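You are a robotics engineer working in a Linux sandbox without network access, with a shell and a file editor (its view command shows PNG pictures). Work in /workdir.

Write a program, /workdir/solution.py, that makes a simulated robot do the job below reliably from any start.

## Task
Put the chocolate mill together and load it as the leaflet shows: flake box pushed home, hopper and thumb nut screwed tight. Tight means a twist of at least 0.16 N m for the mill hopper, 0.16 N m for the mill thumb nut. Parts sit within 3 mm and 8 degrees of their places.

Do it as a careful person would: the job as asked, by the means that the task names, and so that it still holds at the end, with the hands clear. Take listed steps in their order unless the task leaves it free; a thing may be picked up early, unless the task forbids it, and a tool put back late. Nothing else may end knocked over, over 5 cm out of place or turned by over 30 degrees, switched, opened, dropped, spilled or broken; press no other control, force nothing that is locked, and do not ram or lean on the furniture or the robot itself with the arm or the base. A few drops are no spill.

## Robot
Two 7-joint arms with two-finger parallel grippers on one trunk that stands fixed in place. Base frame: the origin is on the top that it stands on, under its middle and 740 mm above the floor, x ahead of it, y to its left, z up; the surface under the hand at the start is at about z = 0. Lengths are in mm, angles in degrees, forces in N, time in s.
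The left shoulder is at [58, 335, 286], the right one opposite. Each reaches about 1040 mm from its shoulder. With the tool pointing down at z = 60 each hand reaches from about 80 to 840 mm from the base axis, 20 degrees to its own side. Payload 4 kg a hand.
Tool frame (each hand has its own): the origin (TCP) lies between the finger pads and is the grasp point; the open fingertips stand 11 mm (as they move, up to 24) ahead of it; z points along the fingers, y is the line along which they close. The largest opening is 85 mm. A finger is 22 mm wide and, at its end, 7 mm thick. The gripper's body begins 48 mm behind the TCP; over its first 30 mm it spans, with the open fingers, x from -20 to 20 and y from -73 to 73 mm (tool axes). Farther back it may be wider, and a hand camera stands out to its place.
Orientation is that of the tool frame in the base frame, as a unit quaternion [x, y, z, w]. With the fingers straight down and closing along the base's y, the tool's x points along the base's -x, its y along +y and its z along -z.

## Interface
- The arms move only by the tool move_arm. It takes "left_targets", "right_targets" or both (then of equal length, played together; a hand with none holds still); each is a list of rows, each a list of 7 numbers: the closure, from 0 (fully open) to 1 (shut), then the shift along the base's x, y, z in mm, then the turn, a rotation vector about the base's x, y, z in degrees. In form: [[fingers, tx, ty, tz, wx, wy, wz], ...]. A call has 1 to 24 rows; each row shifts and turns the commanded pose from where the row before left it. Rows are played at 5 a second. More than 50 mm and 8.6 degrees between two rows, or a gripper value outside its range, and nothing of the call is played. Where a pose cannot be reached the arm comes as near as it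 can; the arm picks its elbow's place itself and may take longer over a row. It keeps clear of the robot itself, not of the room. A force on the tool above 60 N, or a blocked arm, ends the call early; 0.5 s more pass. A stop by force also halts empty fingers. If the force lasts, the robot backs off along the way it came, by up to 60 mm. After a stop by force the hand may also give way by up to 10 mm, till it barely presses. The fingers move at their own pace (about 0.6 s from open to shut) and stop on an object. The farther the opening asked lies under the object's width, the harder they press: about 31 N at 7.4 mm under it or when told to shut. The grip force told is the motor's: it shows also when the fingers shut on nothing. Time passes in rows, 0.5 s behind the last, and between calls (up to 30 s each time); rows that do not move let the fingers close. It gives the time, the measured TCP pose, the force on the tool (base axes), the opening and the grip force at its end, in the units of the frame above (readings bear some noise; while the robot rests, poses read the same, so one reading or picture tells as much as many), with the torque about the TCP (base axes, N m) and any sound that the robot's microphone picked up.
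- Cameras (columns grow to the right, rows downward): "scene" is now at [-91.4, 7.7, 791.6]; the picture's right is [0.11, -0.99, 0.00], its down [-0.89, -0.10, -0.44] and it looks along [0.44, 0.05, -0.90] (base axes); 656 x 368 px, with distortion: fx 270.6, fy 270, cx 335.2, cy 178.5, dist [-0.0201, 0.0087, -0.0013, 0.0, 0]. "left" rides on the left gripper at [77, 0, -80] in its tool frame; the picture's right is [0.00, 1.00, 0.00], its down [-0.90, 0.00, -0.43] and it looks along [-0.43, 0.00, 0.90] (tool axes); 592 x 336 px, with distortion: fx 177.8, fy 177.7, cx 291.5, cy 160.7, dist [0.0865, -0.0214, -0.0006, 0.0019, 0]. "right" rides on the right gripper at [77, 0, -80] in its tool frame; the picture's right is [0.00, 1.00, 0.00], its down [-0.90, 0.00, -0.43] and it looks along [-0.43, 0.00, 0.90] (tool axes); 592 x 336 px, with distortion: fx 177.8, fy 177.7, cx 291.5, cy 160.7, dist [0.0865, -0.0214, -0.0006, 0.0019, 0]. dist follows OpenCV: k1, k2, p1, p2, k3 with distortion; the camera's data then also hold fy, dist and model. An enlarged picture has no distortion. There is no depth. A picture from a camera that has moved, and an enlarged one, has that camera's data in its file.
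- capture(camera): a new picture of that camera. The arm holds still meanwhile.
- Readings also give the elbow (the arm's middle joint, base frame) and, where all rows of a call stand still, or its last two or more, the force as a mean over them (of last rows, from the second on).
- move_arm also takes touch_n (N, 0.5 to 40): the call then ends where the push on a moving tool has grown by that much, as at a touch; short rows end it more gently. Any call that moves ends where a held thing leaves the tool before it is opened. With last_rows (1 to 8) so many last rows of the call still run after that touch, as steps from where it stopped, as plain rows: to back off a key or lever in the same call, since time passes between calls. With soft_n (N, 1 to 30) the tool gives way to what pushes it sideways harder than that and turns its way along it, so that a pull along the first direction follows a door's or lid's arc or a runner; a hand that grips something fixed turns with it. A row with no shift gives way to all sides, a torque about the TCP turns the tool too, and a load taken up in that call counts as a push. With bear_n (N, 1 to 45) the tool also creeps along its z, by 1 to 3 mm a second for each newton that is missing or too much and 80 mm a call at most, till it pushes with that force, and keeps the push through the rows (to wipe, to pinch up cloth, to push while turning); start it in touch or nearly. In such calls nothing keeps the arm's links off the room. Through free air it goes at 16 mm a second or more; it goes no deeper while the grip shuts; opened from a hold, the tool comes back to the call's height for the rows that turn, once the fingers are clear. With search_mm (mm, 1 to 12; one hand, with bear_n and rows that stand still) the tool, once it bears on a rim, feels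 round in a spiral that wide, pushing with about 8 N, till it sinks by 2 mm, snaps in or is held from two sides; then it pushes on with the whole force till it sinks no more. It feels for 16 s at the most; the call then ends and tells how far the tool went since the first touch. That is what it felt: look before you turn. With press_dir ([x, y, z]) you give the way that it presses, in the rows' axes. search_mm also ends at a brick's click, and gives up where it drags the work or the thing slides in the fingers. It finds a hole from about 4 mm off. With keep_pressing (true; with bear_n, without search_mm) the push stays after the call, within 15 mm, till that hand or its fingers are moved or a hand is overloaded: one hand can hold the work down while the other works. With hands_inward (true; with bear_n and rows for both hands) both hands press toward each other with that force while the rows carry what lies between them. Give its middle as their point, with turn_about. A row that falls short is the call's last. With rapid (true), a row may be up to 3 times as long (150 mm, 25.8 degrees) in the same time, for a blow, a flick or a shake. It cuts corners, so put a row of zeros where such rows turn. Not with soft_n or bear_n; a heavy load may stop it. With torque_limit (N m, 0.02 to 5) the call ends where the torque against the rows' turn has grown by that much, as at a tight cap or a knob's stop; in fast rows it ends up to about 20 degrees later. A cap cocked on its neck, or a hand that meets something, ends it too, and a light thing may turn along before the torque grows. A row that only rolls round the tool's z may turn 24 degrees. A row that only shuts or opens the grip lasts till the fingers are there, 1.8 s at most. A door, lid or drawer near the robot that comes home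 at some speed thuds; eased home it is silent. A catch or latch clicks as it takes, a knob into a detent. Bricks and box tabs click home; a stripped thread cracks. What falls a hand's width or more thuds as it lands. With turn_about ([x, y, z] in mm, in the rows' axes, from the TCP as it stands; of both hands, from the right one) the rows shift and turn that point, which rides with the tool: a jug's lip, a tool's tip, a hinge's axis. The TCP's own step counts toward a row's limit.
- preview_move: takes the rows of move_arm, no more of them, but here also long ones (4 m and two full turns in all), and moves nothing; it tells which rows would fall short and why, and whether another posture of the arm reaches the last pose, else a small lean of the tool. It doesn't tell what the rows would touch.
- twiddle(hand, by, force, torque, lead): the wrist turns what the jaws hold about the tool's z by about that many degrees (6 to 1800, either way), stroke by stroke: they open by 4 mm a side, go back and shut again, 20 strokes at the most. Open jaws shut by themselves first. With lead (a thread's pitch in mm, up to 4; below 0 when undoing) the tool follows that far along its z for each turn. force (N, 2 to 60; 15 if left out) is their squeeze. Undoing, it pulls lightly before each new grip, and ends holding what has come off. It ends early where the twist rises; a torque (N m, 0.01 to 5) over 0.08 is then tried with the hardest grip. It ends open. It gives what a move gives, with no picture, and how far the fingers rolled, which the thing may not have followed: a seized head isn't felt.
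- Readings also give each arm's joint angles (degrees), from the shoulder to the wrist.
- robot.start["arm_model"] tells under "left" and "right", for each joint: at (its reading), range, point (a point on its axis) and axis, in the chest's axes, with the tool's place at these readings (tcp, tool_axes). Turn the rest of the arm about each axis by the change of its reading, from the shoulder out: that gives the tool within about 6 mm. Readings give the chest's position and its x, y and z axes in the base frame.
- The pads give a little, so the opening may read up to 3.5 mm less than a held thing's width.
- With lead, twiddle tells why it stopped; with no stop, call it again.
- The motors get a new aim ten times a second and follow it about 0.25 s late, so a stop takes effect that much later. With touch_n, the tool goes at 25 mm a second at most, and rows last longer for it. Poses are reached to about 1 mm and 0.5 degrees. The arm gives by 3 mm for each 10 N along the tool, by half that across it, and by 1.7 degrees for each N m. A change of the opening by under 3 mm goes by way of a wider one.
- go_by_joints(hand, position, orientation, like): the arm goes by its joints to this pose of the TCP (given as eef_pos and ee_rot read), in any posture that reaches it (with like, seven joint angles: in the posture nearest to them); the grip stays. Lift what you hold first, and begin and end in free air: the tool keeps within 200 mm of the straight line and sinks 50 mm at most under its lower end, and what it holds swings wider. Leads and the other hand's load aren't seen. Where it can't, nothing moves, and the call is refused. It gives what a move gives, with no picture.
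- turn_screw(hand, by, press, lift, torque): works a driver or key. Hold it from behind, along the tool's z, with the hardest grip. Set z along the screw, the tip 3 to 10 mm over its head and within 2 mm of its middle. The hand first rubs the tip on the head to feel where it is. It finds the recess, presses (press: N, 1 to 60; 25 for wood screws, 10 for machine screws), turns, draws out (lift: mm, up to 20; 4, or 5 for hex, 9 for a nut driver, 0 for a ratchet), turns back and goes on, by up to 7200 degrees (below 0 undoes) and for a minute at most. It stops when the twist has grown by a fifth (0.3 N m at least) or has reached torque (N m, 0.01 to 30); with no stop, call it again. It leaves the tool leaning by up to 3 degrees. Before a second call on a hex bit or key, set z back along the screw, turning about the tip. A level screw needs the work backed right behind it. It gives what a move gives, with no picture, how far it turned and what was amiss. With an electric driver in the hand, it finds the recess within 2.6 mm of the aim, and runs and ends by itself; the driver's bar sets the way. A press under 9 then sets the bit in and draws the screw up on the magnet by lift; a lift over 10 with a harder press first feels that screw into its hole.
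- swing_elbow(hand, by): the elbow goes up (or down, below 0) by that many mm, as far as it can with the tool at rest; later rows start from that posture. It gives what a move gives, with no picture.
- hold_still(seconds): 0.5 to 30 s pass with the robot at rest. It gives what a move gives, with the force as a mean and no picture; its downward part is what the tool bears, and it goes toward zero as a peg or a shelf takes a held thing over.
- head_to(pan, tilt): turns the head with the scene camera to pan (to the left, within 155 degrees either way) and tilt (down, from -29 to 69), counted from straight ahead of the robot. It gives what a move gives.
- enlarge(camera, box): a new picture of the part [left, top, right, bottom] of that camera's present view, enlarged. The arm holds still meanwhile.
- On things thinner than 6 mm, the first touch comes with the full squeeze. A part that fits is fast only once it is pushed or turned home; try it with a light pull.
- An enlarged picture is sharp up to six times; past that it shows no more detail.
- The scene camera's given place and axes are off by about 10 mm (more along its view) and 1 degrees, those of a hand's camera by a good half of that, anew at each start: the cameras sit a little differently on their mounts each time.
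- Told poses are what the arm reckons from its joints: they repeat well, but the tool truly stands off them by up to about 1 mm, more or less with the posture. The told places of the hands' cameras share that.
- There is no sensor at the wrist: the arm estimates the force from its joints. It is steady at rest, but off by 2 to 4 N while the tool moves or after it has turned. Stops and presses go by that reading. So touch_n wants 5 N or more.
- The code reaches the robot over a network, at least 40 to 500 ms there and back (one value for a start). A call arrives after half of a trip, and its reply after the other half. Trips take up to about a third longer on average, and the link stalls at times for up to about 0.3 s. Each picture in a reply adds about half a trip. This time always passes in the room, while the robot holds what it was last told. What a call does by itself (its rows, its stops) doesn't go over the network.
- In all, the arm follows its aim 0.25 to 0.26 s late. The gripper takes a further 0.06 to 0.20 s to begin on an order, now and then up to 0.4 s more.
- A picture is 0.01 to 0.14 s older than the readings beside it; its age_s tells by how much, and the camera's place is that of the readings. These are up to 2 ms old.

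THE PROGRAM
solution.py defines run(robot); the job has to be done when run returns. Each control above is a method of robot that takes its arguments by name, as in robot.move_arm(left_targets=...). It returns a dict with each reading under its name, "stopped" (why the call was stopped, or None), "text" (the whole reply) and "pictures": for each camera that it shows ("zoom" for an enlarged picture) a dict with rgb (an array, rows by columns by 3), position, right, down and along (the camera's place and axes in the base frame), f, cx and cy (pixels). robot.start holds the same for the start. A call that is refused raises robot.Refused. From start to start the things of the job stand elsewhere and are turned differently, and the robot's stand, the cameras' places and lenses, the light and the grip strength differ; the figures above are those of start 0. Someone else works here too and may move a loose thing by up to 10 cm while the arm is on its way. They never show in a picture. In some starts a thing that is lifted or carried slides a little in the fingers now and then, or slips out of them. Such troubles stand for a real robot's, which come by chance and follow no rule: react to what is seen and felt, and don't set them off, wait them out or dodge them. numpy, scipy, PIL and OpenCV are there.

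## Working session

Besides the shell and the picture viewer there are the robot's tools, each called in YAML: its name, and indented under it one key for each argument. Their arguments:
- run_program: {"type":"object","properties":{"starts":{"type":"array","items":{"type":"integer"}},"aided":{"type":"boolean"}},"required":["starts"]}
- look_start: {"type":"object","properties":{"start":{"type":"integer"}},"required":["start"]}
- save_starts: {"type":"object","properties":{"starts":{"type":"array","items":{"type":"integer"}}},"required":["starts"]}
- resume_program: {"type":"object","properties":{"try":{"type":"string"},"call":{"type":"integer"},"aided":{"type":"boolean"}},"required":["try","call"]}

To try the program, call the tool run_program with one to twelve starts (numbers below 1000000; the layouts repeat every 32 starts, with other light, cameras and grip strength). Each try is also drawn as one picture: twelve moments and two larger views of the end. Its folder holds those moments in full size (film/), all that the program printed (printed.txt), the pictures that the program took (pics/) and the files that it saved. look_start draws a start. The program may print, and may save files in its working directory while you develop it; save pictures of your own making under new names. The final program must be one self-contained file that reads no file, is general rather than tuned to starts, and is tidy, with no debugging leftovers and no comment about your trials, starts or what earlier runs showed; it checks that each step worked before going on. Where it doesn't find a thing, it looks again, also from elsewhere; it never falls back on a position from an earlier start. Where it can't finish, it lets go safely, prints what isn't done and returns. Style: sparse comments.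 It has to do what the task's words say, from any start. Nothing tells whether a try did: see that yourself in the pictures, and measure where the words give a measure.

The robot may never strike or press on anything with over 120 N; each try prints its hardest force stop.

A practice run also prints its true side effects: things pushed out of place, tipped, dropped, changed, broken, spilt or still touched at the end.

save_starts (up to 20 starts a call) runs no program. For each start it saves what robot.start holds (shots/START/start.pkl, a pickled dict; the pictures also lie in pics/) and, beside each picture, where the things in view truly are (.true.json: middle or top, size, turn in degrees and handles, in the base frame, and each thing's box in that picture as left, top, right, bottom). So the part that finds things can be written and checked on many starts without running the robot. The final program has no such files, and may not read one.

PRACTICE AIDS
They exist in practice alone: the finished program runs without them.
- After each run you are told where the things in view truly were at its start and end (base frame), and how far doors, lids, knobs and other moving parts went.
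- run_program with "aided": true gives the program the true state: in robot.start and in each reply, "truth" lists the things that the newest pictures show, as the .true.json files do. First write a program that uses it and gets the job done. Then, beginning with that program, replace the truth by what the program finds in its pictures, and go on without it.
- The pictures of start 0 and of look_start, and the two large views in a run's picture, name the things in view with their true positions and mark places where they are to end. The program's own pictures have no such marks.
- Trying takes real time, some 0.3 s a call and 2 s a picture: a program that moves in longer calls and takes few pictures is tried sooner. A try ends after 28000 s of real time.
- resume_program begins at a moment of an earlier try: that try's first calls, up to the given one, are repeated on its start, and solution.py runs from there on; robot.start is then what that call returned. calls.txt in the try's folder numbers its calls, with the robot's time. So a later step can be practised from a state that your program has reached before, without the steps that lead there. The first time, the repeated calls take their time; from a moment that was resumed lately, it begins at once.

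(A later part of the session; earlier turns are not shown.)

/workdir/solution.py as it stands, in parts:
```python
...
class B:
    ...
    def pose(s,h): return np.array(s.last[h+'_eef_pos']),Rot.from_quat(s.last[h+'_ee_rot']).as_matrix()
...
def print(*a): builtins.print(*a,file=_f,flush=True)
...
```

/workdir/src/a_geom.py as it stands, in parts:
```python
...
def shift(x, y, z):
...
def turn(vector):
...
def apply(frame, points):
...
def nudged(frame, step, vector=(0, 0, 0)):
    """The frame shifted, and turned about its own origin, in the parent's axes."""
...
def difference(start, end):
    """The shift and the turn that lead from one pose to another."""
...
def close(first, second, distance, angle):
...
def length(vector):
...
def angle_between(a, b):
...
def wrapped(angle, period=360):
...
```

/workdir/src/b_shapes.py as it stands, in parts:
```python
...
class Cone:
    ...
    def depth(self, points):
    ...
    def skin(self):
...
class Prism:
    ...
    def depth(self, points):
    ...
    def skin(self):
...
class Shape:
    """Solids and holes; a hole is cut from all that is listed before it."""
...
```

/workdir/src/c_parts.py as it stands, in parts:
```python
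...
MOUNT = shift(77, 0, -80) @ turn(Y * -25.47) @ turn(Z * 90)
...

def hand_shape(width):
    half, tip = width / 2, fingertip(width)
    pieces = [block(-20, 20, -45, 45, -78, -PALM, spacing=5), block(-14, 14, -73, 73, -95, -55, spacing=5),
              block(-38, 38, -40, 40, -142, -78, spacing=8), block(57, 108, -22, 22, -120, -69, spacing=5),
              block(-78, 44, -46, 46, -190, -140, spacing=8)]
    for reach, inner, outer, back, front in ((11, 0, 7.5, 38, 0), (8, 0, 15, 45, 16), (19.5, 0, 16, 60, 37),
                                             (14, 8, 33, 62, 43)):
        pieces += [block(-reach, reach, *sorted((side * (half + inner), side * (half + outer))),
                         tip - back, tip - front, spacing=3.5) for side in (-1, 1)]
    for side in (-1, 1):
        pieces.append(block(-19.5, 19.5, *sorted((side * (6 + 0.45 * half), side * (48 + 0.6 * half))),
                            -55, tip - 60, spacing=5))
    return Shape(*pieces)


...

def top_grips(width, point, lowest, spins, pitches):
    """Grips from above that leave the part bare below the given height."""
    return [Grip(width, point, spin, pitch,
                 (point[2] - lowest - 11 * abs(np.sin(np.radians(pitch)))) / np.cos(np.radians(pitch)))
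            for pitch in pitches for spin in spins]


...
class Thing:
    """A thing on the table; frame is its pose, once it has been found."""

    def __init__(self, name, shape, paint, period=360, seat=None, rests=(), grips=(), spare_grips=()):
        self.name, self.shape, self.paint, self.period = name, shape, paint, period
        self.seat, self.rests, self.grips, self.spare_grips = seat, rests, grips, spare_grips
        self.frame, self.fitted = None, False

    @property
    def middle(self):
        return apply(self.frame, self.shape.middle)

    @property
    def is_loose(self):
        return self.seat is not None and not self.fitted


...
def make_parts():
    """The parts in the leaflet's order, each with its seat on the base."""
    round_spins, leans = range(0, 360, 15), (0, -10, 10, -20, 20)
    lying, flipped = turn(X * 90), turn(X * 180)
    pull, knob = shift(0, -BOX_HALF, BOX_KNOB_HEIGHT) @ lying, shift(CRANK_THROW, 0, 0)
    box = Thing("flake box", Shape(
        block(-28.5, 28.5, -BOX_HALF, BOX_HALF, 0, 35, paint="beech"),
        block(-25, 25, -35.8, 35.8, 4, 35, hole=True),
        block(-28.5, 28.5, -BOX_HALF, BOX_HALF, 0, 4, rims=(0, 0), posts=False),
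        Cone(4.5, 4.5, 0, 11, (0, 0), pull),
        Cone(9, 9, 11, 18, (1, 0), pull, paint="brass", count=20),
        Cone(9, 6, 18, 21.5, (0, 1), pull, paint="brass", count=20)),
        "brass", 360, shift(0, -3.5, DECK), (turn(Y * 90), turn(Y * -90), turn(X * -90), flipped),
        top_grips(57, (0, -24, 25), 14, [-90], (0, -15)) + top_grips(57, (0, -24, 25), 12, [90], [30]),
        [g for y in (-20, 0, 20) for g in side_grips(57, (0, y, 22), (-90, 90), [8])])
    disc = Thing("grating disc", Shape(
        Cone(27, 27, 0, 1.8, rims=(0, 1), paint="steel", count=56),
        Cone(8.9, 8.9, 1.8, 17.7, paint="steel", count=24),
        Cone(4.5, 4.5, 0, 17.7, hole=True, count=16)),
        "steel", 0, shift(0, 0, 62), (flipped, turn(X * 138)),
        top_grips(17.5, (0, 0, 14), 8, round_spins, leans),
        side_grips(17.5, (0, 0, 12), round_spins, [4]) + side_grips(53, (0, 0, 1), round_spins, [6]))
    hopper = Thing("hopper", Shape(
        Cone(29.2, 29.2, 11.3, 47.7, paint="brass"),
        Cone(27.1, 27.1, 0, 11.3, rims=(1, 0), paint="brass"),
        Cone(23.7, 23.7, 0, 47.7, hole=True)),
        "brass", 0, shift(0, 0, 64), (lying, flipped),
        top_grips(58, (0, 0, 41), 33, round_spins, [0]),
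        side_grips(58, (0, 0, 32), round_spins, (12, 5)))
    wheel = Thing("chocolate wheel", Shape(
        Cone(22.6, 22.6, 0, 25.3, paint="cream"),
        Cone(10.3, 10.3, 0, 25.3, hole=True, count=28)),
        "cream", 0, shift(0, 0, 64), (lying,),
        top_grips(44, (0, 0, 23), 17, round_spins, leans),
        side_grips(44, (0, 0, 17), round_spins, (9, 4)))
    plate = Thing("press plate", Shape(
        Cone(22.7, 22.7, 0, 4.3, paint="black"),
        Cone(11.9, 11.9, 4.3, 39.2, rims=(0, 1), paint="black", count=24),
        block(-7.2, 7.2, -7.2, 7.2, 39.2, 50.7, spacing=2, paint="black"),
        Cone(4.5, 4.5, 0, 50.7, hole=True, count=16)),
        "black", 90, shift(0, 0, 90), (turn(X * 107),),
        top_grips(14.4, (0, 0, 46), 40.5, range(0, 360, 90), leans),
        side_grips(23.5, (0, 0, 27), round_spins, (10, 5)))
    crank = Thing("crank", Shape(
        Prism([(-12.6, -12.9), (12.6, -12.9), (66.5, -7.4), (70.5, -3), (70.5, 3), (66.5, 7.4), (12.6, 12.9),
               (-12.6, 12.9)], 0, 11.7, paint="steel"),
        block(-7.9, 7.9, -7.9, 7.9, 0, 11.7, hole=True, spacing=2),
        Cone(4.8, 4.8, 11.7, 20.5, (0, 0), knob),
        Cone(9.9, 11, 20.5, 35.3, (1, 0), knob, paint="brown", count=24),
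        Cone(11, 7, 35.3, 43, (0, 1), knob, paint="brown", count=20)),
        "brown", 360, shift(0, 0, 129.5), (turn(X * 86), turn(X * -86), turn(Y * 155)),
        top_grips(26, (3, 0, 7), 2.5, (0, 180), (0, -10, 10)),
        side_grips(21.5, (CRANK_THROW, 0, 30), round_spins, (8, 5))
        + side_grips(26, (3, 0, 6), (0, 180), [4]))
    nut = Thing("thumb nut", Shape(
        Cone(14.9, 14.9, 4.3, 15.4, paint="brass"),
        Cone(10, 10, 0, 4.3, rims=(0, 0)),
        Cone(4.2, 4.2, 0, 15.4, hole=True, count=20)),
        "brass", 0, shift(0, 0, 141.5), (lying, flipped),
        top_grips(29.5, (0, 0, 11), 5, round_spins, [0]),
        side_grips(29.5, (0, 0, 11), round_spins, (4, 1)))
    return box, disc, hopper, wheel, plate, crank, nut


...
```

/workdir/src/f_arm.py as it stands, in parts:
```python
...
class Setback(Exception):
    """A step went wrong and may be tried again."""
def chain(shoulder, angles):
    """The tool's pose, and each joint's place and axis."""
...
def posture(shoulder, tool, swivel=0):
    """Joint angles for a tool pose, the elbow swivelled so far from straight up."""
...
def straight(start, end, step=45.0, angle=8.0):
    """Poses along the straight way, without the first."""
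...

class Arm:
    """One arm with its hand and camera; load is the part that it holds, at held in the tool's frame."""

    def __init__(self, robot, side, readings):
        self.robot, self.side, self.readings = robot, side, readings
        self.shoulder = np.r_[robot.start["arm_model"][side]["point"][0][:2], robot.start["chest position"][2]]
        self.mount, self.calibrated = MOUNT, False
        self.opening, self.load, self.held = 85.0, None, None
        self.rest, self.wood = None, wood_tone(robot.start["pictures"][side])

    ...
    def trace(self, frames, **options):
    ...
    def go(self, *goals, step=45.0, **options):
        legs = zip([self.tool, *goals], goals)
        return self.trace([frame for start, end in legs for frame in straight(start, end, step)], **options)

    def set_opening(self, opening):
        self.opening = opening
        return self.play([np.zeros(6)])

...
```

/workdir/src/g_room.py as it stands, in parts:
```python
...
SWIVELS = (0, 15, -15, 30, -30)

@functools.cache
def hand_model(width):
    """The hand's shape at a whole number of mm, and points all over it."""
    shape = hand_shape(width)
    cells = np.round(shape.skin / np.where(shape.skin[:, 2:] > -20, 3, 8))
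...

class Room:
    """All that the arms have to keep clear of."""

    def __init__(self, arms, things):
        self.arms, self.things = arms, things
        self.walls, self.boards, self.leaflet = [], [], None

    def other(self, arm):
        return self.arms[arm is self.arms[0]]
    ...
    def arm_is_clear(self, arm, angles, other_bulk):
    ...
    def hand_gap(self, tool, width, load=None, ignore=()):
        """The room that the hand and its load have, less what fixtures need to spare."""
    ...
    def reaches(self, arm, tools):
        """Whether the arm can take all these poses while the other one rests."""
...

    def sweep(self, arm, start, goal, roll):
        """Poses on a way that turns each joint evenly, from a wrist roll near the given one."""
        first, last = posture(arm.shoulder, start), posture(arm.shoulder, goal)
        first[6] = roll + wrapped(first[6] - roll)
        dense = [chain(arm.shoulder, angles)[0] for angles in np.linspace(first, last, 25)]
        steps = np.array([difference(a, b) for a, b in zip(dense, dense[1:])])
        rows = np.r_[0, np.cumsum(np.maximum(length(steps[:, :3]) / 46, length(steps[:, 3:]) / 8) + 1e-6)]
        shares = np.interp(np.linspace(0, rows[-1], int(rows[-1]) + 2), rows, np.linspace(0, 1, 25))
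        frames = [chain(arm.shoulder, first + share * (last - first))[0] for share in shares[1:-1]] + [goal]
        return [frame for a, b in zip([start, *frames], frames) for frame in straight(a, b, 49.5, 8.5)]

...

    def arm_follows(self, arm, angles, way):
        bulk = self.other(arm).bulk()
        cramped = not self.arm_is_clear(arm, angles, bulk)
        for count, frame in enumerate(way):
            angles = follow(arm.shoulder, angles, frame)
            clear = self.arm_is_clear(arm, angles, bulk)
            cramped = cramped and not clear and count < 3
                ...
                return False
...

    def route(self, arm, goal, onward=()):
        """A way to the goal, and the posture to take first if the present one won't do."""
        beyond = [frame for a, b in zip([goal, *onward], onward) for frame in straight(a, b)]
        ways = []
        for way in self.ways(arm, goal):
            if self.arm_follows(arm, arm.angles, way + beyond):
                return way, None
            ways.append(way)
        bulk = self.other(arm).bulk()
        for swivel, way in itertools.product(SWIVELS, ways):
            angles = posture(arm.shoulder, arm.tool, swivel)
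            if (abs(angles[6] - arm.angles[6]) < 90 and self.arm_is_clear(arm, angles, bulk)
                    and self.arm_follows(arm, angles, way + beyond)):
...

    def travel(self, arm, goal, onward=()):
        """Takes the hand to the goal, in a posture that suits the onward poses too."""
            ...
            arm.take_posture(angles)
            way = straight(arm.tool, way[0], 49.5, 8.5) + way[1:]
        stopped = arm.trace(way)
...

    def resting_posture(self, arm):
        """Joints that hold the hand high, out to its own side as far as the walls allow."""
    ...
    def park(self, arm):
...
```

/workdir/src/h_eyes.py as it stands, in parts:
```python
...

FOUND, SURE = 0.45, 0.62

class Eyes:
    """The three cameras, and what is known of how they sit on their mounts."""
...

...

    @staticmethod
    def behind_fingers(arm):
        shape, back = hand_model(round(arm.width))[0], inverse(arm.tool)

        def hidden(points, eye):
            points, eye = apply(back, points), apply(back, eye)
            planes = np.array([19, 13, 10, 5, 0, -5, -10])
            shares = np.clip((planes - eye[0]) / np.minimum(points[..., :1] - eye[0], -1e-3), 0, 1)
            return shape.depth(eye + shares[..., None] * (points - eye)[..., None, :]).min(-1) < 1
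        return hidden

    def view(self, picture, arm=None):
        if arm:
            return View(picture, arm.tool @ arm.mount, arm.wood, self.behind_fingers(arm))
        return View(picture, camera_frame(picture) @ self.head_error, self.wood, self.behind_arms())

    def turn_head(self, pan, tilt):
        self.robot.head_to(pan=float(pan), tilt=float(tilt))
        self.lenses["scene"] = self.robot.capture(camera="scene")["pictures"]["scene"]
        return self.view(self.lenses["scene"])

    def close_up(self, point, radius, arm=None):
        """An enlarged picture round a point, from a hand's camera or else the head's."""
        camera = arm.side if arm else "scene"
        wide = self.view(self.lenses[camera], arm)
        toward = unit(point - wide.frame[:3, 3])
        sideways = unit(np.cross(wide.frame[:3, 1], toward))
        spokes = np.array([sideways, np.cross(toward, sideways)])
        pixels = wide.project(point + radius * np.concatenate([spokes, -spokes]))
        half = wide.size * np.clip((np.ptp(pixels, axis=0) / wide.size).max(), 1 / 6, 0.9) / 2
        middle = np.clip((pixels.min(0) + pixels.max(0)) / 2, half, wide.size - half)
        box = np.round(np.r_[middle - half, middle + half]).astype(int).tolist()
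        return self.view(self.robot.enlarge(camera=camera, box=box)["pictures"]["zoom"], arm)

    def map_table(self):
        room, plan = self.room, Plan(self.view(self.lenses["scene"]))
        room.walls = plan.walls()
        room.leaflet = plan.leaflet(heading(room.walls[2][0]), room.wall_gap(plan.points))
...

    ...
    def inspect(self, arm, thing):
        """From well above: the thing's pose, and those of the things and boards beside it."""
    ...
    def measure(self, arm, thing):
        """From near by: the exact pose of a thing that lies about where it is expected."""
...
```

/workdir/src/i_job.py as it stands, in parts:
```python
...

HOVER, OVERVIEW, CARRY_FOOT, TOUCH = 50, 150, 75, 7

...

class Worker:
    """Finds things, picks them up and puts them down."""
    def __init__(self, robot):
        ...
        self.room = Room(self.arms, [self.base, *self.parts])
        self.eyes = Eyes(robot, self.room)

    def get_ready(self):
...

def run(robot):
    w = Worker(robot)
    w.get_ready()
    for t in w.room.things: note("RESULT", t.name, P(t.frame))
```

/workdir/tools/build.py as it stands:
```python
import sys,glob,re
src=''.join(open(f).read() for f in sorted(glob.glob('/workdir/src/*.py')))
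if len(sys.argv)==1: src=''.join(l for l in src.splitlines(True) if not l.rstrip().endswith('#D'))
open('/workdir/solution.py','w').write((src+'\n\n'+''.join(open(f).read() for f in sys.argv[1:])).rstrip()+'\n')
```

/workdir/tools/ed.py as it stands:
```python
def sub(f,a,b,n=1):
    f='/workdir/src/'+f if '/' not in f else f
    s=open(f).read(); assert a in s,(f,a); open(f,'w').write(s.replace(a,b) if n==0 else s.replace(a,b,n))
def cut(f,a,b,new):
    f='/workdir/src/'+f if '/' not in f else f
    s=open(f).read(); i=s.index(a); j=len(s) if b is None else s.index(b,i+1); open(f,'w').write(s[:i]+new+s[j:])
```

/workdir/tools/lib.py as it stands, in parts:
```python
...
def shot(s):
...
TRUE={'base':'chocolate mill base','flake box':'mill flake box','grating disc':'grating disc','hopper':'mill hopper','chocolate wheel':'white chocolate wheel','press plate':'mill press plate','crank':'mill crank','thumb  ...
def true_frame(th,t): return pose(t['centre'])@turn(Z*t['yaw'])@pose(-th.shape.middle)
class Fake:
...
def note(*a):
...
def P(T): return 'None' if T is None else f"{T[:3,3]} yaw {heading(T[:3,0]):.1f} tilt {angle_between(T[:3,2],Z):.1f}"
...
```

```bash
cd /workdir && python3 - <<'E'
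exec(open('/workdir/tools/ed.py').read())
cut('g_room.py','    def sweep(self','    def arm_follows','''    @staticmethod
    def sweep(arm, start, goal, style):
        """Poses on a way that turns the joints evenly; the style tells when the wrist rolls."""
        first, last = posture(arm.shoulder, start), posture(arm.shoulder, goal)
        first[6] = arm.angles[6] + wrapped(first[6] - arm.angles[6])
        halt = (None, first, last, (first + last) / 2, arm.rest)[style]
        knots = [first, last] if halt is None else [first, np.r_[halt[:6], first[6]], np.r_[halt[:6], last[6]], last]
        dense = np.concatenate([np.linspace(a, b, 16) for a, b in zip(knots, knots[1:])])
        frames = [chain(arm.shoulder, angles)[0] for angles in dense]
        steps = np.array([difference(a, b) for a, b in zip(frames, frames[1:])])
        rows = np.r_[0, np.cumsum(np.maximum(length(steps[:, :3]) / 46, length(steps[:, 3:]) / 8) + 1e-6)]
        marks = np.linspace(0, rows[-1], int(rows[-1]) + 2)[1:-1]
        frames = [chain(arm.shoulder, [np.interp(mark, rows, joint) for joint in dense.T])[0] for mark in marks]
        return through(start, [*frames, goal], 49.5, 8.5)

    def ways(self, arm, goal):
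        """Ways to the goal on which the hand and its load stay clear, the plainest and lowest first."""
        start, width = arm.tool, arm.width if arm.load else max(arm.width, arm.opening)
        load = apply(arm.held, arm.load.shape.skin[::5]) if arm.load else None

        def gap(tool):
            return self.hand_gap(tool, width, load, [arm.load])

        needs = [min(14, gap(end) - 2) for end in (start, goal)]
        lowest = min(start[2, 3], goal[2, 3])
        heights = [lowest] + [height for height in (130, 180, 230, 280, 340, 400) if height > lowest + 15]
        for style, height in itertools.product(range(5), heights):
            high_start, high_goal = (nudged(end, Z * max(0, height - end[2, 3])) for end in (start, goal))
            way = straight(start, high_start) if height > start[2, 3] else []
            way += self.sweep(arm, high_start, high_goal, style)
            way += straight(high_goal, goal, 35) if height > goal[2, 3] else []
            if all(gap(frame) > min(14, *(need + 0.15 * length(frame[:2, 3] - end[:2, 3])
                                          for need, end in zip(needs, (start, goal))))
                   for frame in through(start, way, 17, 5)):
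                yield way

''')
sub('g_room.py','beyond = [frame for a, b in zip([goal, *onward], onward) for frame in straight(a, b)]\n        ways = []','beyond, ways = through(goal, onward), []')
cut('g_room.py','    def route(self','    def travel','''    def route(self, arm, goal, onward=()):
        """A way to the goal, and the posture to take first if the present one won't do."""
        beyond, bulk = through(goal, onward), self.other(arm).bulk()
        others = [angles for angles in (posture(arm.shoulder, arm.tool, swivel) for swivel in SWIVELS)
                  if abs(angles[6] - arm.angles[6]) < 90 and self.arm_is_clear(arm, angles, bulk)]
        for way in self.ways(arm, goal):
            for angles in (None, *others):
                if self.arm_follows(arm, arm.angles if angles is None else angles, way + beyond):
                    return way, angles
        raise Setback(f"the {arm.side} arm finds no clear way")

''')
sub('g_room.py','way = straight(arm.tool, way[0], 49.5, 8.5) + way[1:]','way = through(arm.tool, way, 49.5, 8.5)')
sub('f_arm.py','''class Arm:''','''def through(start, goals, step=45.0, angle=8.0):
    return [frame for a, b in zip([start, *goals], goals) for frame in straight(a, b, step, angle)]


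class Arm:''')
cut('f_arm.py','        legs = zip(','    def set_opening','''        return self.trace(through(self.tool, goals, step), **options)

    def home_in(self, goal):
        """Goes to a pose near by, and makes up for what the arm falls short."""
        for _ in range(3):
            if not close(self.tool, goal, 0.45, 0.4):
                self.go(goal, step=15)

''')
sub('f_arm.py','self.mount, self.calibrated = MOUNT, False\n        self.opening, self.load, self.held = 85.0, None, None','self.mount, self.opening, self.load, self.held = MOUNT, 85.0, None, None')
sub('c_parts.py','round_spins, leans = range(0, 360, 15), (0, -10, 10, -20, 20)','round_spins = range(0, 360, 15)')
sub('c_parts.py','round_spins, leans)','round_spins)',0)
sub('c_parts.py','round_spins, [0])','round_spins)',0)
sub('c_parts.py','range(0, 360, 90), leans)','range(0, 360, 90))')
sub('c_parts.py','(0, 180), (0, -10, 10))','(0, 180))')
sub('c_parts.py','lowest, spins, pitches):','lowest, spins, pitches=(0,)):')
sub('c_parts.py','[-90], (0, -15)) + top_grips(57, (0, -24, 25), 12, [90], [30])','[-90], (0, -10, -20, 10)) + top_grips(57, (0, -24, 25), 12, [90], (30, 40))')
sub('c_parts.py','''seat=None, rests=(), grips=(), spare_grips=()):''','''seat=None, rests=(), grips=(), spare_grips=(), slack=0):''')
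sub('c_parts.py','''        self.frame, self.fitted = None, False''','''        self.slack, self.frame, self.fitted = slack, None, False''')
sub('c_parts.py','''    """A thing on the table; frame is its pose, once it has been found."""''','''    """A thing on the table; frame is its pose, once it has been found.

    It looks the same again after a turn by period (0: round), may also lie on its rests, and is let go
    slack mm before its seat because the hand can't follow it further.
    """''')
sub('c_parts.py','(-90, 90), [8])])','(-90, 90), [8])], 45)')
sub('c_parts.py','round_spins, [6]))','round_spins, [6]), 14)')
sub('c_parts.py','round_spins, (9, 4)))','round_spins, (9, 4)), 33)')
cut('i_job.py','\n\ndef run(robot)',None,'''
    def plan_grip(self, part, grips, can_place, arms):
        """The handiest arm and grip with which the part can be both taken and placed."""
        room, choices = self.room, []
        for grip in grips:
            tool = part.frame @ grip.frame
            lean = angle_between(tool[:3, 2], -Z)
            gap = room.hand_gap(tool, grip.width, ignore=[part]) if lean < 76 else 0
            for back in (0, 20, HOVER):
                if gap > 1.5:
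                    gap = min(gap, room.hand_gap(backed(tool, back), grip.width + PLAY, ignore=[part]))
            for arm in arms if gap > 1.5 else ():
                angles = posture(arm.shoulder, tool)
                cost = ((angles[6] / 90) ** 2 + max(0, 15 - gap) / 2 + (abs(grip.pitch) + lean) / 15
                        + length(tool[:3, 3] - arm.shoulder) / 120 + 4 * self.tried.count(grip) - grip.reach / 10)
                choices.append((cost, arm, grip, tool))
        for _, arm, grip, tool in sorted(choices, key=lambda choice: choice[0]):
            if grip.suits(part.shape) and room.reaches(arm, [tool, backed(tool, HOVER)]) and can_place(arm, part, grip):
                return arm, grip
        return None, None

    def look_over(self, arm, part, tool):
        """Inspects the part from above, with the hand turned about as in that pose."""
        room = self.room
        tools = (nudged(pose(part.middle, tool[:3, :3]), 0, Z * roll) @ shift(aside, 0, -back)
                 for roll in (0, -45, 45, -90, 90) for back in (OVERVIEW, 100, 220) for aside in (0, -50, -100))
        tool = next((tool for tool in tools if room.hand_gap(tool, 85) > 12 and room.reaches(arm, [tool])), None)
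        if tool is not None:
            room.travel(arm, tool)
            self.eyes.inspect(arm, part)


def run(robot):
    w = Worker(robot)
    w.get_ready()
    truth = {t['name']: t for l in _log if 'reply' in l for t in l['reply'].get('truth') or []}
    for t in w.room.things: note("RESULT", t.name, P(t.frame))
    names={'flake box':'mill flake box','grating disc':'grating disc','hopper':'mill hopper','chocolate wheel':'white chocolate wheel','press plate':'mill press plate','crank':'mill crank','thumb nut':'mill thumb nut'}
    for p in w.parts:
        t = truth.get(names[p.name])
        if t and (p.frame is None or length(p.middle - t['centre']) > 20):
            note("WRONG", p.name); p.frame = pose(t['centre'])@turn(Z*t['yaw'])@pose(-p.shape.middle)
    for p in sorted([p for p in w.parts if p.frame is not None], key=lambda p: p.middle[1]):
        try:
            old = p.frame
            arm, grip = w.plan_grip(p, p.grips, lambda *a: True, w.arms)
            if not arm: arm, grip = w.plan_grip(p, p.spare_grips, lambda *a: True, w.arms)
            if not arm: raise Setback("no grip")
            w.room.park(w.room.other(arm)); arm.opening = 85
            w.look_over(arm, p, p.frame @ grip.frame)
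            grip = w.plan_grip(p, p.grips, lambda *a: True, [arm])[1] or w.plan_grip(p, p.spare_grips, lambda *a: True, [arm])[1]
            if not grip: raise Setback("no grip 2")
            arm.opening = min(85, grip.width + 40)
            w.room.travel(arm, backed(p.frame @ grip.frame, HOVER + 10), [p.frame @ grip.frame])
            w.eyes.measure(arm, p)
        except Setback as e:
            note("SETBACK", p.name, e); p.frame = old
''')
sub('i_job.py','HOVER, OVERVIEW, CARRY_FOOT, TOUCH = 50, 150, 75, 7','HOVER, OVERVIEW, CARRY_FOOT, PLAY, TOUCH = 50, 150, 75, 13, 7')
sub('i_job.py','class Worker:','''def backed(tool, distance):
    return tool @ shift(0, 0, -distance)


class Worker:''')
sub('i_job.py','self.eyes = Eyes(robot, self.room)','self.eyes, self.tried = Eyes(robot, self.room), []')
sub('c_parts.py','''

def top_grips''','''
    def suits(self, shape):
        """Whether the hand comes in and shuts without meeting the rest of the part."""
        states = ((self.width + 2.5, 0), (self.width + 13, 0), (self.width + 13, 12), (self.width + 13, 25))
        return all(shape.depth(apply(self.frame, hand_model(round(width))[1] - Z * back)).min() > 0.5
                   for width, back in states)


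def top_grips''')
cut('g_room.py','@functools.cache','class Room','')
sub('c_parts.py','def hand_shape(width):\n','@functools.cache\ndef hand_model(width):\n    """The hand\'s shape at an opening of whole mm, and points all over it."""\n')
sub('c_parts.py','''    return Shape(*pieces)
''','''    shape = Shape(*pieces)
    cells = np.round(shape.skin / np.where(shape.skin[:, 2:] > -20, 3, 8))
    return shape, shape.skin[np.unique(cells, axis=0, return_index=True)[1]]
''')
sub('h_eyes.py','FOUND, SURE = 0.45, 0.62','FOUND, SURE = 0.45, 0.6')
E
python3 tools/build.py tools/dev.py && python3 -c "
import ast;ast.parse(open('/workdir/solution.py').read())" && cat > tmp/t2.py <<'E'
exec(open('tools/lib.py').read())
for s in range(16):
    st,tr=shot(s); w=Worker(Fake(st)); room,eyes=w.room,w.eyes; eyes.map_table(); t=time.time(); out=[]
    for arm in w.arms:
        arm.rest=room.resting_posture(arm); way,a=room.route(arm,chain(arm.shoulder,arm.rest)[0])
    for th in room.things:
        if TRUE[th.name] in tr: th.frame=true_frame(th,tr[TRUE[th.name]])
    room.boards=[pose(np.r_[t['centre'][:2],0])@turn(Z*t['yaw']) for n,t in tr.items() if 'board' in n]
    for p in w.parts:
        if p.frame is not None:
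            arm,g=w.plan_grip(p,p.grips,lambda *a:True,w.arms); out.append(arm.side[0] if arm else (p.name,p.middle))
    print(s,out,round(time.time()-t,1))
E
python3 tmp/t2.py
```

```text
0 ['l', 'l', ('hopper', array([100., 217.,  24.])), ('chocolate wheel', array([ 250., -412.,   13.])), 'r', 'l', 'r'] 0.5
1 ['l', 'l', 'r', ('chocolate wheel', array([ 199., -335.,   21.])), 'r', 'r', 'l'] 0.5
2 ['l', 'l', 'l', ('chocolate wheel', array([321., -51.,  13.])), ('press plate', array([  49., -175.,   34.])), ('crank', array([229., -16.,  13.])), 'r'] 0.5
3 ['l', 'l', 'l', ('chocolate wheel', array([ 300., -342.,   21.])), 'r', 'r', 'r'] 0.5
4 ['l', 'l', 'l', ('chocolate wheel', array([ 375., -266.,   18.])), 'l', 'r', 'r'] 0.4
5 ['l', 'l', 'l', ('chocolate wheel', array([ 312., -298.,   21.])), ('press plate', array([ 227., -448.,   26.])), 'l', 'r'] 0.4
6 ['r', 'l', 'l', ('chocolate wheel', array([ 536., -387.,   13.])), 'r', ('crank', array([ 272., -422.,   22.])), 'r'] 0.5
7 [('flake box', array([187., -35.,  18.])), ('grating disc', array([ 15., 136.,   9.])), 'r', ('chocolate wheel', array([ 371., -463.,   17.])), ('crank', array([ 274., -533.,   27.]))] 0.4
8 ['l', 'r', 'l', ('chocolate wheel', array([ 297., -385.,   21.])), 'r', 'r', 'l'] 0.5
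9 ['r', 'l', 'l', ('chocolate wheel', array([ 262., -565.,   13.])), ('press plate', array([  71., -561.,   26.])), ('crank', array([ 166., -318.,   30.])), 'r'] 0.4
10 ['l', 'l', ('hopper', array([207., 467.,  32.])), ('chocolate wheel', array([142.,  28.,  13.])), 'l', ('crank', array([426., -60.,  22.])), 'r'] 0.5
11 ['l', 'l', 'l', ('chocolate wheel', array([ 525., -194.,   13.])), 'r', 'r', 'l'] 0.4
12 ['l', 'r', 'l', ('chocolate wheel', array([149.,  18.,  13.])), 'l', 'r', 'r'] 0.4
13 ['l', 'r', 'r', ('chocolate wheel', array([ 285., -180.,   13.])), 'r', 'l'] 0.5
14 ['l', 'r', 'l', ('chocolate wheel', array([ 422., -400.,   13.])), ('press plate', array([ 255., -387.,   34.])), ('crank', array([ 291., -209.,   13.])), 'r'] 0.4
15 ['r', ('grating disc', array([173., 302.,  17.])), 'l', ('chocolate wheel', array([175., -26.,  13.])), 'l', 'r', 'l'] 0.4
```

```bash
cd /workdir && sed -i 's/_grips(44,/_grips(45.2,/; s/_grips(58,/_grips(58.4,/; s/_grips(29.5,/_grips(29.8,/; s/_grips(17.5,/_grips(17.8,/; s/side_grips(53,/side_grips(54,/; s/_grips(23.5,/_grips(23.8,/; s/_grips(21.5,/_grips(22,/' src/c_parts.py && python3 tools/build.py tools/dev.py
```

```text
(no output)
```

run_program:
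  starts: [0,2,7,9]
  aided: true

```text
start 0: the program ran to its end; ended at 119 s after 73 calls; force stops 0; side effects: none; picture: runs/006_start0/film.png
truly, at the start (base frame, mm): chocolate mill base middle [234.0, -21.0, 77.0], turned 42.0 degrees; mill flake box middle [342.0, 184.0, 23.0], turned -88.0 degrees; grating disc middle [394.0, 427.0, 9.0], turned 24.0 degrees; white chocolate wheel middle [250.0, -412.0, 13.0], turned -40.0 degrees; mill press plate middle [559.0, -331.0, 26.0], turned -71.0 degrees; mill crank middle [233.0, -270.0, 26.0], turned -33.0 degrees; mill hopper middle [100.0, 217.0, 24.0], turned 73.0 degrees; mill thumb nut middle [394.0, -423.0, 8.0], turned -73.0 degrees; chocolate mill leaflet middle [616.0, -34.0, 133.0], turned -94.0 degrees; marble crank board middle [368.0, -264.0, 4.0], turned -90.0 degrees; marble disc board middle [269.0, 306.0, 4.0], turned -93.0 degrees
truly, at the end (base frame, mm): chocolate mill base middle [234.0, -21.0, 77.0], turned 42.0 degrees; mill flake box middle [342.0, 184.0, 23.0], turned -88.0 degrees; grating disc middle [394.0, 427.0, 9.0], turned 24.0 degrees; white chocolate wheel middle [250.0, -412.0, 13.0], turned -40.0 degrees; mill press plate middle [559.0, -331.0, 26.0], turned -71.0 degrees; mill crank middle [233.0, -270.0, 26.0], turned -33.0 degrees; mill hopper middle [100.0, 217.0, 24.0], turned 73.0 degrees; mill thumb nut middle [394.0, -423.0, 8.0], turned -73.0 degrees; marble disc board middle [269.0, 306.0, 4.0], turned -93.0 degrees
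real 162 cpu 29 began 22:08:49

start 2: the program ran to its end; ended at 100 s after 69 calls; force stops 0; side effects: none; picture: runs/006_start2/film.png
truly, at the start (base frame, mm): chocolate mill base middle [279.0, 129.0, 77.0], turned -35.0 degrees; mill flake box middle [366.0, 312.0, 26.0], turned 66.0 degrees; grating disc middle [520.0, 322.0, 17.0], turned -55.0 degrees; white chocolate wheel middle [321.0, -51.0, 13.0], turned 17.0 degrees; mill press plate middle [49.0, -175.0, 34.0], turned -128.0 degrees; mill crank middle [229.0, -16.0, 13.0], turned -36.0 degrees; mill hopper middle [533.0, 443.0, 29.0], turned 71.0 degrees; mill thumb nut middle [143.0, 174.0, 8.0], turned -116.0 degrees; chocolate mill leaflet middle [549.0, -37.0, 133.0], turned -134.0 degrees; marble disc board middle [453.0, 352.0, 4.0], turned -119.0 degrees; marble crank board middle [145.0, -144.0, 4.0], turned -142.0 degrees
truly, at the end (base frame, mm): chocolate mill base middle [279.0, 129.0, 77.0], turned -35.0 degrees; mill flake box middle [366.0, 312.0, 26.0], turned 66.0 degrees; grating disc middle [520.0, 322.0, 17.0], turned -55.0 degrees; white chocolate wheel middle [321.0, -51.0, 13.0], turned 17.0 degrees; mill press plate middle [49.0, -175.0, 34.0], turned -128.0 degrees; mill crank middle [229.0, -16.0, 13.0], turned -36.0 degrees; mill hopper middle [533.0, 443.0, 29.0], turned 71.0 degrees; mill thumb nut middle [143.0, 174.0, 8.0], turned -116.0 degrees; marble disc board middle [453.0, 352.0, 4.0], turned -119.0 degrees
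real 146 cpu 30 began 22:08:51

start 7: the program ran to its end; ended at 145 s after 80 calls; force stops 0; side effects: none; picture: runs/006_start7/film.png
truly, at the start (base frame, mm): chocolate mill base middle [227.0, -196.0, 77.0], turned -162.0 degrees; mill flake box middle [187.0, -35.0, 18.0], turned -84.0 degrees; grating disc middle [15.0, 136.0, 9.0], turned -179.0 degrees; white chocolate wheel middle [371.0, -463.0, 17.0], turned -75.0 degrees; mill crank middle [274.0, -533.0, 27.0], turned 169.0 degrees; mill hopper middle [288.0, 273.0, 30.0], turned -173.0 degrees; chocolate mill leaflet middle [471.0, -202.0, 133.0], turned -90.0 degrees; marble crank board middle [249.0, -421.0, 4.0], turned -90.0 degrees
truly, at the end (base frame, mm): chocolate mill base middle [227.0, -196.0, 77.0], turned -162.0 degrees; mill flake box middle [187.0, -35.0, 18.0], turned -84.0 degrees; grating disc middle [15.0, 136.0, 9.0], turned -179.0 degrees; white chocolate wheel middle [371.0, -463.0, 17.0], turned -75.0 degrees; mill press plate middle [186.0, -518.0, 34.0], turned 131.0 degrees; mill crank middle [274.0, -533.0, 27.0], turned 169.0 degrees; mill hopper middle [288.0, 273.0, 30.0], turned -173.0 degrees; mill thumb nut middle [138.0, -415.0, 12.0], turned 158.0 degrees; marble disc board middle [250.0, 161.0, 4.0], turned -88.0 degrees
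real 201 cpu 47 began 22:08:50

start 9: the program ran to its end; ended at 122 s after 85 calls; force stops 0; side effects: none; picture: runs/006_start9/film.png
truly, at the start (base frame, mm): chocolate mill base middle [196.0, -204.0, 77.0], turned -90.0 degrees; mill flake box middle [141.0, -63.0, 18.0], turned 109.0 degrees; grating disc middle [234.0, 49.0, 17.0], turned 169.0 degrees; white chocolate wheel middle [262.0, -565.0, 13.0], turned -30.0 degrees; mill press plate middle [71.0, -561.0, 26.0], turned 1.0 degrees; mill crank middle [166.0, -318.0, 30.0], turned -17.0 degrees; mill hopper middle [331.0, 162.0, 30.0], turned -11.0 degrees; mill thumb nut middle [312.0, -464.0, 16.0], turned 18.0 degrees; chocolate mill leaflet middle [454.0, -269.0, 133.0], turned -89.0 degrees; marble crank board middle [218.0, -414.0, 4.0], turned -90.0 degrees
truly, at the end (base frame, mm): chocolate mill base middle [196.0, -204.0, 77.0], turned -90.0 degrees; mill flake box middle [141.0, -63.0, 18.0], turned 109.0 degrees; grating disc middle [234.0, 49.0, 17.0], turned 169.0 degrees; white chocolate wheel middle [262.0, -565.0, 13.0], turned -30.0 degrees; mill press plate middle [71.0, -561.0, 26.0], turned 1.0 degrees; mill crank middle [166.0, -318.0, 30.0], turned -17.0 degrees; mill hopper middle [331.0, 162.0, 30.0], turned -11.0 degrees; mill thumb nut middle [312.0, -464.0, 16.0], turned 18.0 degrees; marble disc board middle [220.0, 142.0, 4.0], turned -85.0 degrees; chocolate mill leaflet middle [454.0, -269.0, 133.0], turned -89.0 degrees
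real 180 cpu 38 began 22:08:51
```

```bash
cd /workdir; grep -v '   #' runs/006_start0/out.txt | cut -c1-170; for s in 2 7 9; do echo == $s; grep -E 'mount|align|RESULT|WRONG|SETBACK|measure|Trace' runs/006_start$s/out.txt | cut -c1-150; done
```

```text
  15.3 walls [585, 610, 740] [array([ 358.21, -263.98]), array([258.19, 316.38])]
  15.3 leads base [(0.75, [223.0, -5.0]), (0.75, [204.0, 66.0]), (0.75, [233.0, -91.0]), (0.75, [140.0, -7.0])]
  15.3 pin base [202.94  -1.72   7.94] yaw 42.7 tilt 0.5 0.77
  21.8 calib left [220.02 -13.57   8.33] yaw 42.4 tilt 0.4 0.66 0.66
  25.0 calib left [208.76  -8.09   9.21] yaw 42.4 tilt 0.6 0.79 0.79
  30.0 calib left [228.95  -2.57   8.72] yaw 42.5 tilt 0.4 0.86 0.86
  30.0 mount left [-11.21  -0.18   8.7    0.32   0.19  -0.23] [218.01  -3.68   0.  ] yaw 42.7 tilt 0.0 0.22
  38.1 calib right [220.95  -4.09  -2.48] yaw 41.9 tilt 0.2 0.83 0.83
  41.1 calib right [219.61  -5.27  -2.06] yaw 41.8 tilt 0.4 0.84 0.84
  46.4 calib right [219.06  -2.44  -2.09] yaw 41.9 tilt 0.5 0.80 0.80
  46.4 mount right [-1.8  -3.68 -2.25 -0.34  0.18 -0.56] [219.03  -3.86   0.  ] yaw 42.5 tilt 0.0 0.10
  52.3 align head [-17.25   2.02   9.95   0.34   0.33   0.22] 0.72
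  52.3 leads flake box [(0.8, [303.0, 184.0]), (0.79, [303.0, 185.0]), (0.78, [303.0, 184.0]), (0.77, [302.0, 184.0]), (0.22, [85.0, 200.0])]
  52.3 pin flake box [356.4  190.78  -0.65] yaw -88.0 tilt 10.5 0.76
  52.3 leads crank [(0.75, [258.0, -288.0]), (0.3, [299.0, 162.0]), (0.21, [339.0, -549.0]), (0.12, [299.0, 165.0])]
  52.3 pin crank [ 209.53 -254.11    2.87] yaw -33.5 tilt 5.6 0.81
  52.3 leads hopper [(0.84, [114.0, 242.0]), (0.84, [86.0, 201.0]), (0.84, [86.0, 201.0]), (0.84, [115.0, 241.0]), (0.82, [114.0, 242.0])]
  52.3 pin hopper [ 97.5  216.49  10.39] yaw 0.1 tilt 0.6 0.80
  52.3 leads press plate [(0.67, [541.0, -322.0]), (0.23, [192.0, 45.0]), (0.23, [197.0, 49.0]), (0.21, [177.0, 31.0]), (0.21, [169.0, 24.0])]
  52.3 pin press plate [ 558.29 -331.51    1.17] yaw 21.0 tilt 0.2 0.77
  52.3 leads grating disc [(0.7, [382.0, 433.0]), (0.35, [627.0, -254.0]), (0.31, [380.0, -334.0]), (0.29, [375.0, -333.0]), (0.28, [355.0, 330.0])]
  52.3 pin grating disc [394.63 428.97   1.33] yaw 0.0 tilt 0.2 0.75
  52.3 leads chocolate wheel [(0.83, [248.0, -426.0]), (0.21, [365.0, 402.0]), (0.15, [146.0, 29.0]), (0.14, [190.0, 67.0]), (0.12, [188.0, 65.0])]
  52.3 pin chocolate wheel [ 249.42 -412.84    0.5 ] yaw -0.0 tilt 0.4 0.85
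  52.3 leads thumb nut [(0.88, [389.0, -416.0]), (0.33, [118.0, 247.0]), (0.33, [119.0, 245.0]), (0.31, [120.0, 245.0]), (0.29, [117.0, 248.0])]
  52.3 pin thumb nut [ 392.27 -422.61    2.46] yaw 0.0 tilt 0.5 0.94
  52.3 RESULT base [219.03  -3.86   0.  ] yaw 42.5 tilt 0.0
  52.3 RESULT flake box [356.4  190.78  -0.65] yaw -88.0 tilt 10.5
  52.3 RESULT grating disc [394.63 428.97   1.33] yaw 0.0 tilt 0.2
  52.3 RESULT hopper [ 97.5  216.49  10.39] yaw 0.1 tilt 0.6
  52.3 RESULT chocolate wheel [ 249.42 -412.84    0.5 ] yaw -0.0 tilt 0.4
  52.3 RESULT press plate [ 558.29 -331.51    1.17] yaw 21.0 tilt 0.2
  52.3 RESULT crank [ 209.53 -254.11    2.87] yaw -33.5 tilt 5.6
  52.3 RESULT thumb nut [ 392.27 -422.61    2.46] yaw 0.0 tilt 0.5
  67.0 pin thumb nut [ 394.72 -422.98    0.55] yaw 0.0 tilt 0.7 0.90
  68.5 measure thumb nut [ 395.13 -422.92    0.  ] yaw 0.0 tilt 0.0 [ 0.41  0.07 -0.55  0.02 -0.74 -0.  ] 0.89
  71.4 pin chocolate wheel [ 250.99 -411.84   -0.84] yaw -0.0 tilt 0.3 0.80
  75.1 measure chocolate wheel [ 250.5  -411.83   -0.  ] yaw -0.0 tilt 0.0 [-0.5   0.01  0.84 -0.27  0.   -0.  ] 0.63
  78.9 pin press plate [ 559.51 -331.44    0.38] yaw 19.7 tilt 0.3 0.89
  80.6 measure press plate [ 559.74 -330.64   -0.  ] yaw 19.1 tilt 0.0 [ 0.23  0.79 -0.38 -0.29  0.04 -0.54] 0.85
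  90.0 pin crank [ 209.37 -252.95    1.85] yaw -33.6 tilt 6.3 0.85
  92.3 measure crank [ 209.37 -253.17    1.82] yaw -33.5 tilt 6.1 [ 0.   -0.22 -0.04  0.11  0.2   0.09] 0.91
  97.1 pin flake box [352.14 188.63   3.89] yaw -88.1 tilt 10.3 0.67
 100.5 measure flake box [351.3  188.27   6.17] yaw -87.5 tilt 10.7 [-0.84 -0.36  2.28  0.32  0.21  0.62] 0.55
 100.5 pin flake box [353.29 188.88   3.53] yaw -87.5 tilt 11.1 0.62
 100.5 measure flake box [351.27 188.28   6.22] yaw -87.5 tilt 10.7 [-0.88 -0.35  2.33  0.35  0.23  0.64] 0.55
 100.5 pin flake box [353.29 188.88   3.53] yaw -87.5 tilt 11.1 0.62
 100.5 SETBACK flake box the flake box is not where it was
 110.0 pin hopper [ 99.94 216.93   1.06] yaw -0.0 tilt 0.4 0.82
 112.9 measure hopper [ 99.41 218.55   0.  ] yaw -0.0 tilt 0.0 [-0.53  1.62 -1.05 -0.28 -0.29 -0.02] 0.76
 117.0 pin grating disc [392.37 425.66  -1.38] yaw -0.0 tilt 0.3 0.79
 118.6 measure grating disc [392.63 425.76  -0.  ] yaw -0.0 tilt 0.0 [ 0.26  0.1   1.38 -0.29  0.06 -0.01] 0.77
== 2
  25.9 mount left [ 0.82  0.57 -2.94 -0.09  0.17 -0.4 ] [291.74 147.41   0.  ] yaw -35.4 tilt 0.0 0.16
  41.0 mount right [ 6.87 -0.86 -4.2  -0.01 -0.28 -0.6 ] [293.07 147.7    0.  ] yaw -35.4 tilt 0.0 0.28
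  45.0 align head [ -3.4   -3.28 -15.26  -0.68   0.32  -0.51] 0.75
  45.0 RESULT base [293.07 147.7    0.  ] yaw -35.4 tilt 0.0
  45.0 RESULT flake box [362.48 321.21   0.5 ] yaw 66.0 tilt 1.0
  45.0 RESULT grating disc [525.42 324.44   6.16] yaw -0.0 tilt 0.8
  45.0 RESULT hopper [533.73 440.4    6.89] yaw -0.4 tilt 10.3
  45.0 RESULT chocolate wheel [321.88 -52.87   1.16] yaw 0.0 tilt 1.6
  45.0 RESULT press plate [  47.51 -176.83    7.77] yaw 51.0 tilt 0.6
  45.0 RESULT crank [192.74 -16.97  12.98] yaw -36.0 tilt 86.8
  45.0 RESULT thumb nut [142.04 173.58   3.41] yaw -0.0 tilt 1.0
  63.5 measure press plate [  49.52 -174.82    8.  ] yaw 50.0 tilt 0.0 [ 1.2   1.44  1.11 -0.26  0.51  0.24] 0.80
  68.3 measure chocolate wheel [322.34 -51.94  -0.  ] yaw -0.0 tilt 0.0 [ 0.43  0.36 -0.91  0.67 -0.27 -0.01] 0.85
  70.0 SETBACK crank no grip 2
  75.4 measure thumb nut [144.16 174.36   0.  ] yaw 0.0 tilt 0.0 [-0.82 -0.12 -1.94  1.07  0.27  0.01] 0.90
  87.0 measure flake box [355.54 317.05   8.  ] yaw 66.3 tilt 0.0 [-0.06 -1.43  4.   -1.68  1.25  0.64] 0.58
  87.0 measure flake box [355.54 317.05   8.  ] yaw 66.3 tilt 0.0 [-0.06 -1.43  4.   -1.68  1.25  0.63] 0.58
  87.0 SETBACK flake box the flake box is not where it was
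  96.5 measure grating disc [520.8  321.99   8.  ] yaw -0.0 tilt 0.0 [ 1.14 -0.09  1.81 -0.14  0.14 -0.  ] 0.79
  99.8 measure hopper [530.82 438.56   5.4 ] yaw 2.0 tilt 11.6 [-1.31  0.55 -1.91  0.09  0.36 -0.18] 0.76
== 7
  32.8 mount left [  4.4   -1.88 -12.92   0.02   0.33   0.25] [ 233.47 -217.91    0.  ] yaw -162.3 tilt 0.0 0.36
  51.0 mount right [-1.18 -1.7   4.    0.09 -0.67 -0.07] [ 233.78 -216.67    0.  ] yaw -162.1 tilt 0.0 0.17
  56.4 align head [  3.97  11.46 -12.53   0.36   0.64   0.39] 0.72
  56.4 RESULT base [ 233.78 -216.67    0.  ] yaw -162.1 tilt 0.0
  56.4 RESULT flake box [193.09 -29.67   6.31] yaw -84.5 tilt 3.9
  56.4 RESULT grating disc [ 12.39 138.8   -4.23] yaw 0.0 tilt 0.8
  56.4 RESULT hopper [284.64 269.47   9.41] yaw 0.1 tilt 13.9
  56.4 RESULT chocolate wheel [ 371.16 -465.83    4.93] yaw -0.0 tilt 9.7
  56.4 RESULT press plate None
  56.4 RESULT crank [ 30.62 388.02   6.44] yaw -107.3 tilt 4.1
  56.4 RESULT thumb nut [316.38 288.76   8.36] yaw 3.5 tilt 27.3
  56.4 WRONG press plate
  56.4 WRONG crank
  56.4 WRONG thumb nut
  97.6 measure crank [ 303.12 -532.31    4.64] yaw 169.7 tilt 17.6 [0.02 0.64 0.66 1.91 1.05 0.25] 0.80
 105.1 measure press plate [ 185.47 -517.81    8.  ] yaw 40.6 tilt 0.0 [ 0.34  0.06  1.17 -0.1   0.16 -0.45] 0.83
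 112.0 measure chocolate wheel [ 369.51 -463.14    4.03] yaw -1.4 tilt 10.4 [ 0.38 -0.01 -0.01  0.11 -0.11 -0.04] 0.64
 112.0 SETBACK thumb nut no grip
 125.5 measure flake box [197.98 -34.14  -0.  ] yaw -84.2 tilt 0.0 [ 1.15 -0.53  2.08  0.25 -0.08 -0.01] 0.38
 125.5 measure flake box [197.75 -32.45  -0.  ] yaw 95.7 tilt 0.0 [  0.92   1.16   2.08   0.13   0.39 179.89] 0.38
 125.5 SETBACK flake box the flake box is not where it was
 125.5 SETBACK grating disc no grip
 144.4 measure hopper [290.23 266.82   6.52] yaw -0.9 tilt 13.9 [ 1.1   0.47 -1.05 -0.02 -0.17  0.11] 0.79
== 9
  29.2 mount left [  1.98   5.43 -15.56  -0.2   -0.27  -0.51] [ 217.18 -203.5     0.  ] yaw -90.0 tilt 0.0 0.14
  46.9 mount right [  0.53  -1.01 -10.31  -0.58   0.39  -0.21] [ 217.88 -204.59    0.  ] yaw -89.8 tilt 0.0 0.19
  52.1 align head [  6.75  -2.43 -16.19  -0.39   0.35  -0.53] 0.76
  52.1 RESULT base [ 217.88 -204.59    0.  ] yaw -89.8 tilt 0.0
  52.1 RESULT flake box [127.9  -65.55  -0.87] yaw 107.4 tilt 4.3
  52.1 RESULT grating disc [235.63  51.83   1.94] yaw -0.0 tilt 0.6
  52.1 RESULT hopper [320.88 164.03  13.73] yaw -1.6 tilt 12.8
  52.1 RESULT chocolate wheel [ 260.45 -566.19    0.13] yaw -0.0 tilt 0.7
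  52.1 RESULT press plate None
  52.1 RESULT crank [ 137.48 -310.59    7.4 ] yaw -16.6 tilt 0.5
  52.1 RESULT thumb nut [ 315.34 -468.27    4.62] yaw 0.0 tilt 1.5
  52.1 WRONG press plate
  76.8 measure chocolate wheel [ 261.05 -563.93   -0.  ] yaw 0.0 tilt 0.0 [-0.5   0.38  0.32 -0.2  -0.18  0.01] 0.81
  82.5 measure press plate [  70.28 -559.95    0.  ] yaw -0.2 tilt 0.0 [-0.73  0.65  0.36  0.11  0.25 -0.11] 0.84
  87.9 measure thumb nut [ 304.68 -460.28    3.14] yaw 0.4 tilt 18.9 [-1.42  0.6  -0.37  0.32  1.76  0.41] 0.61
  94.2 measure crank [ 136.44 -308.1     8.  ] yaw -16.4 tilt 0.0 [ 0.07 -1.58  2.06  0.82 -0.21  0.11] 0.84
 101.7 measure flake box [129.4  -67.53  -0.  ] yaw 109.7 tilt 0.0 [ 0.3  -0.42  2.05 -0.24 -0.03  0.  ] 0.53
 101.7 measure flake box [129.4  -67.53  -0.  ] yaw 109.7 tilt 0.0 [ 0.3  -0.42  2.05 -0.24 -0.03  0.  ] 0.53
 101.7 SETBACK flake box the flake box is not where it was
 116.9 measure grating disc [233.43  49.59   8.  ] yaw 0.0 tilt 0.0 [ 0.77 -1.05  1.32 -0.27 -0.    0.01] 0.74
 121.7 measure hopper [324.85 162.41   6.59] yaw 0.6 tilt 14.1 [-0.93  1.   -2.49  0.37  0.13 -0.25] 0.69
```

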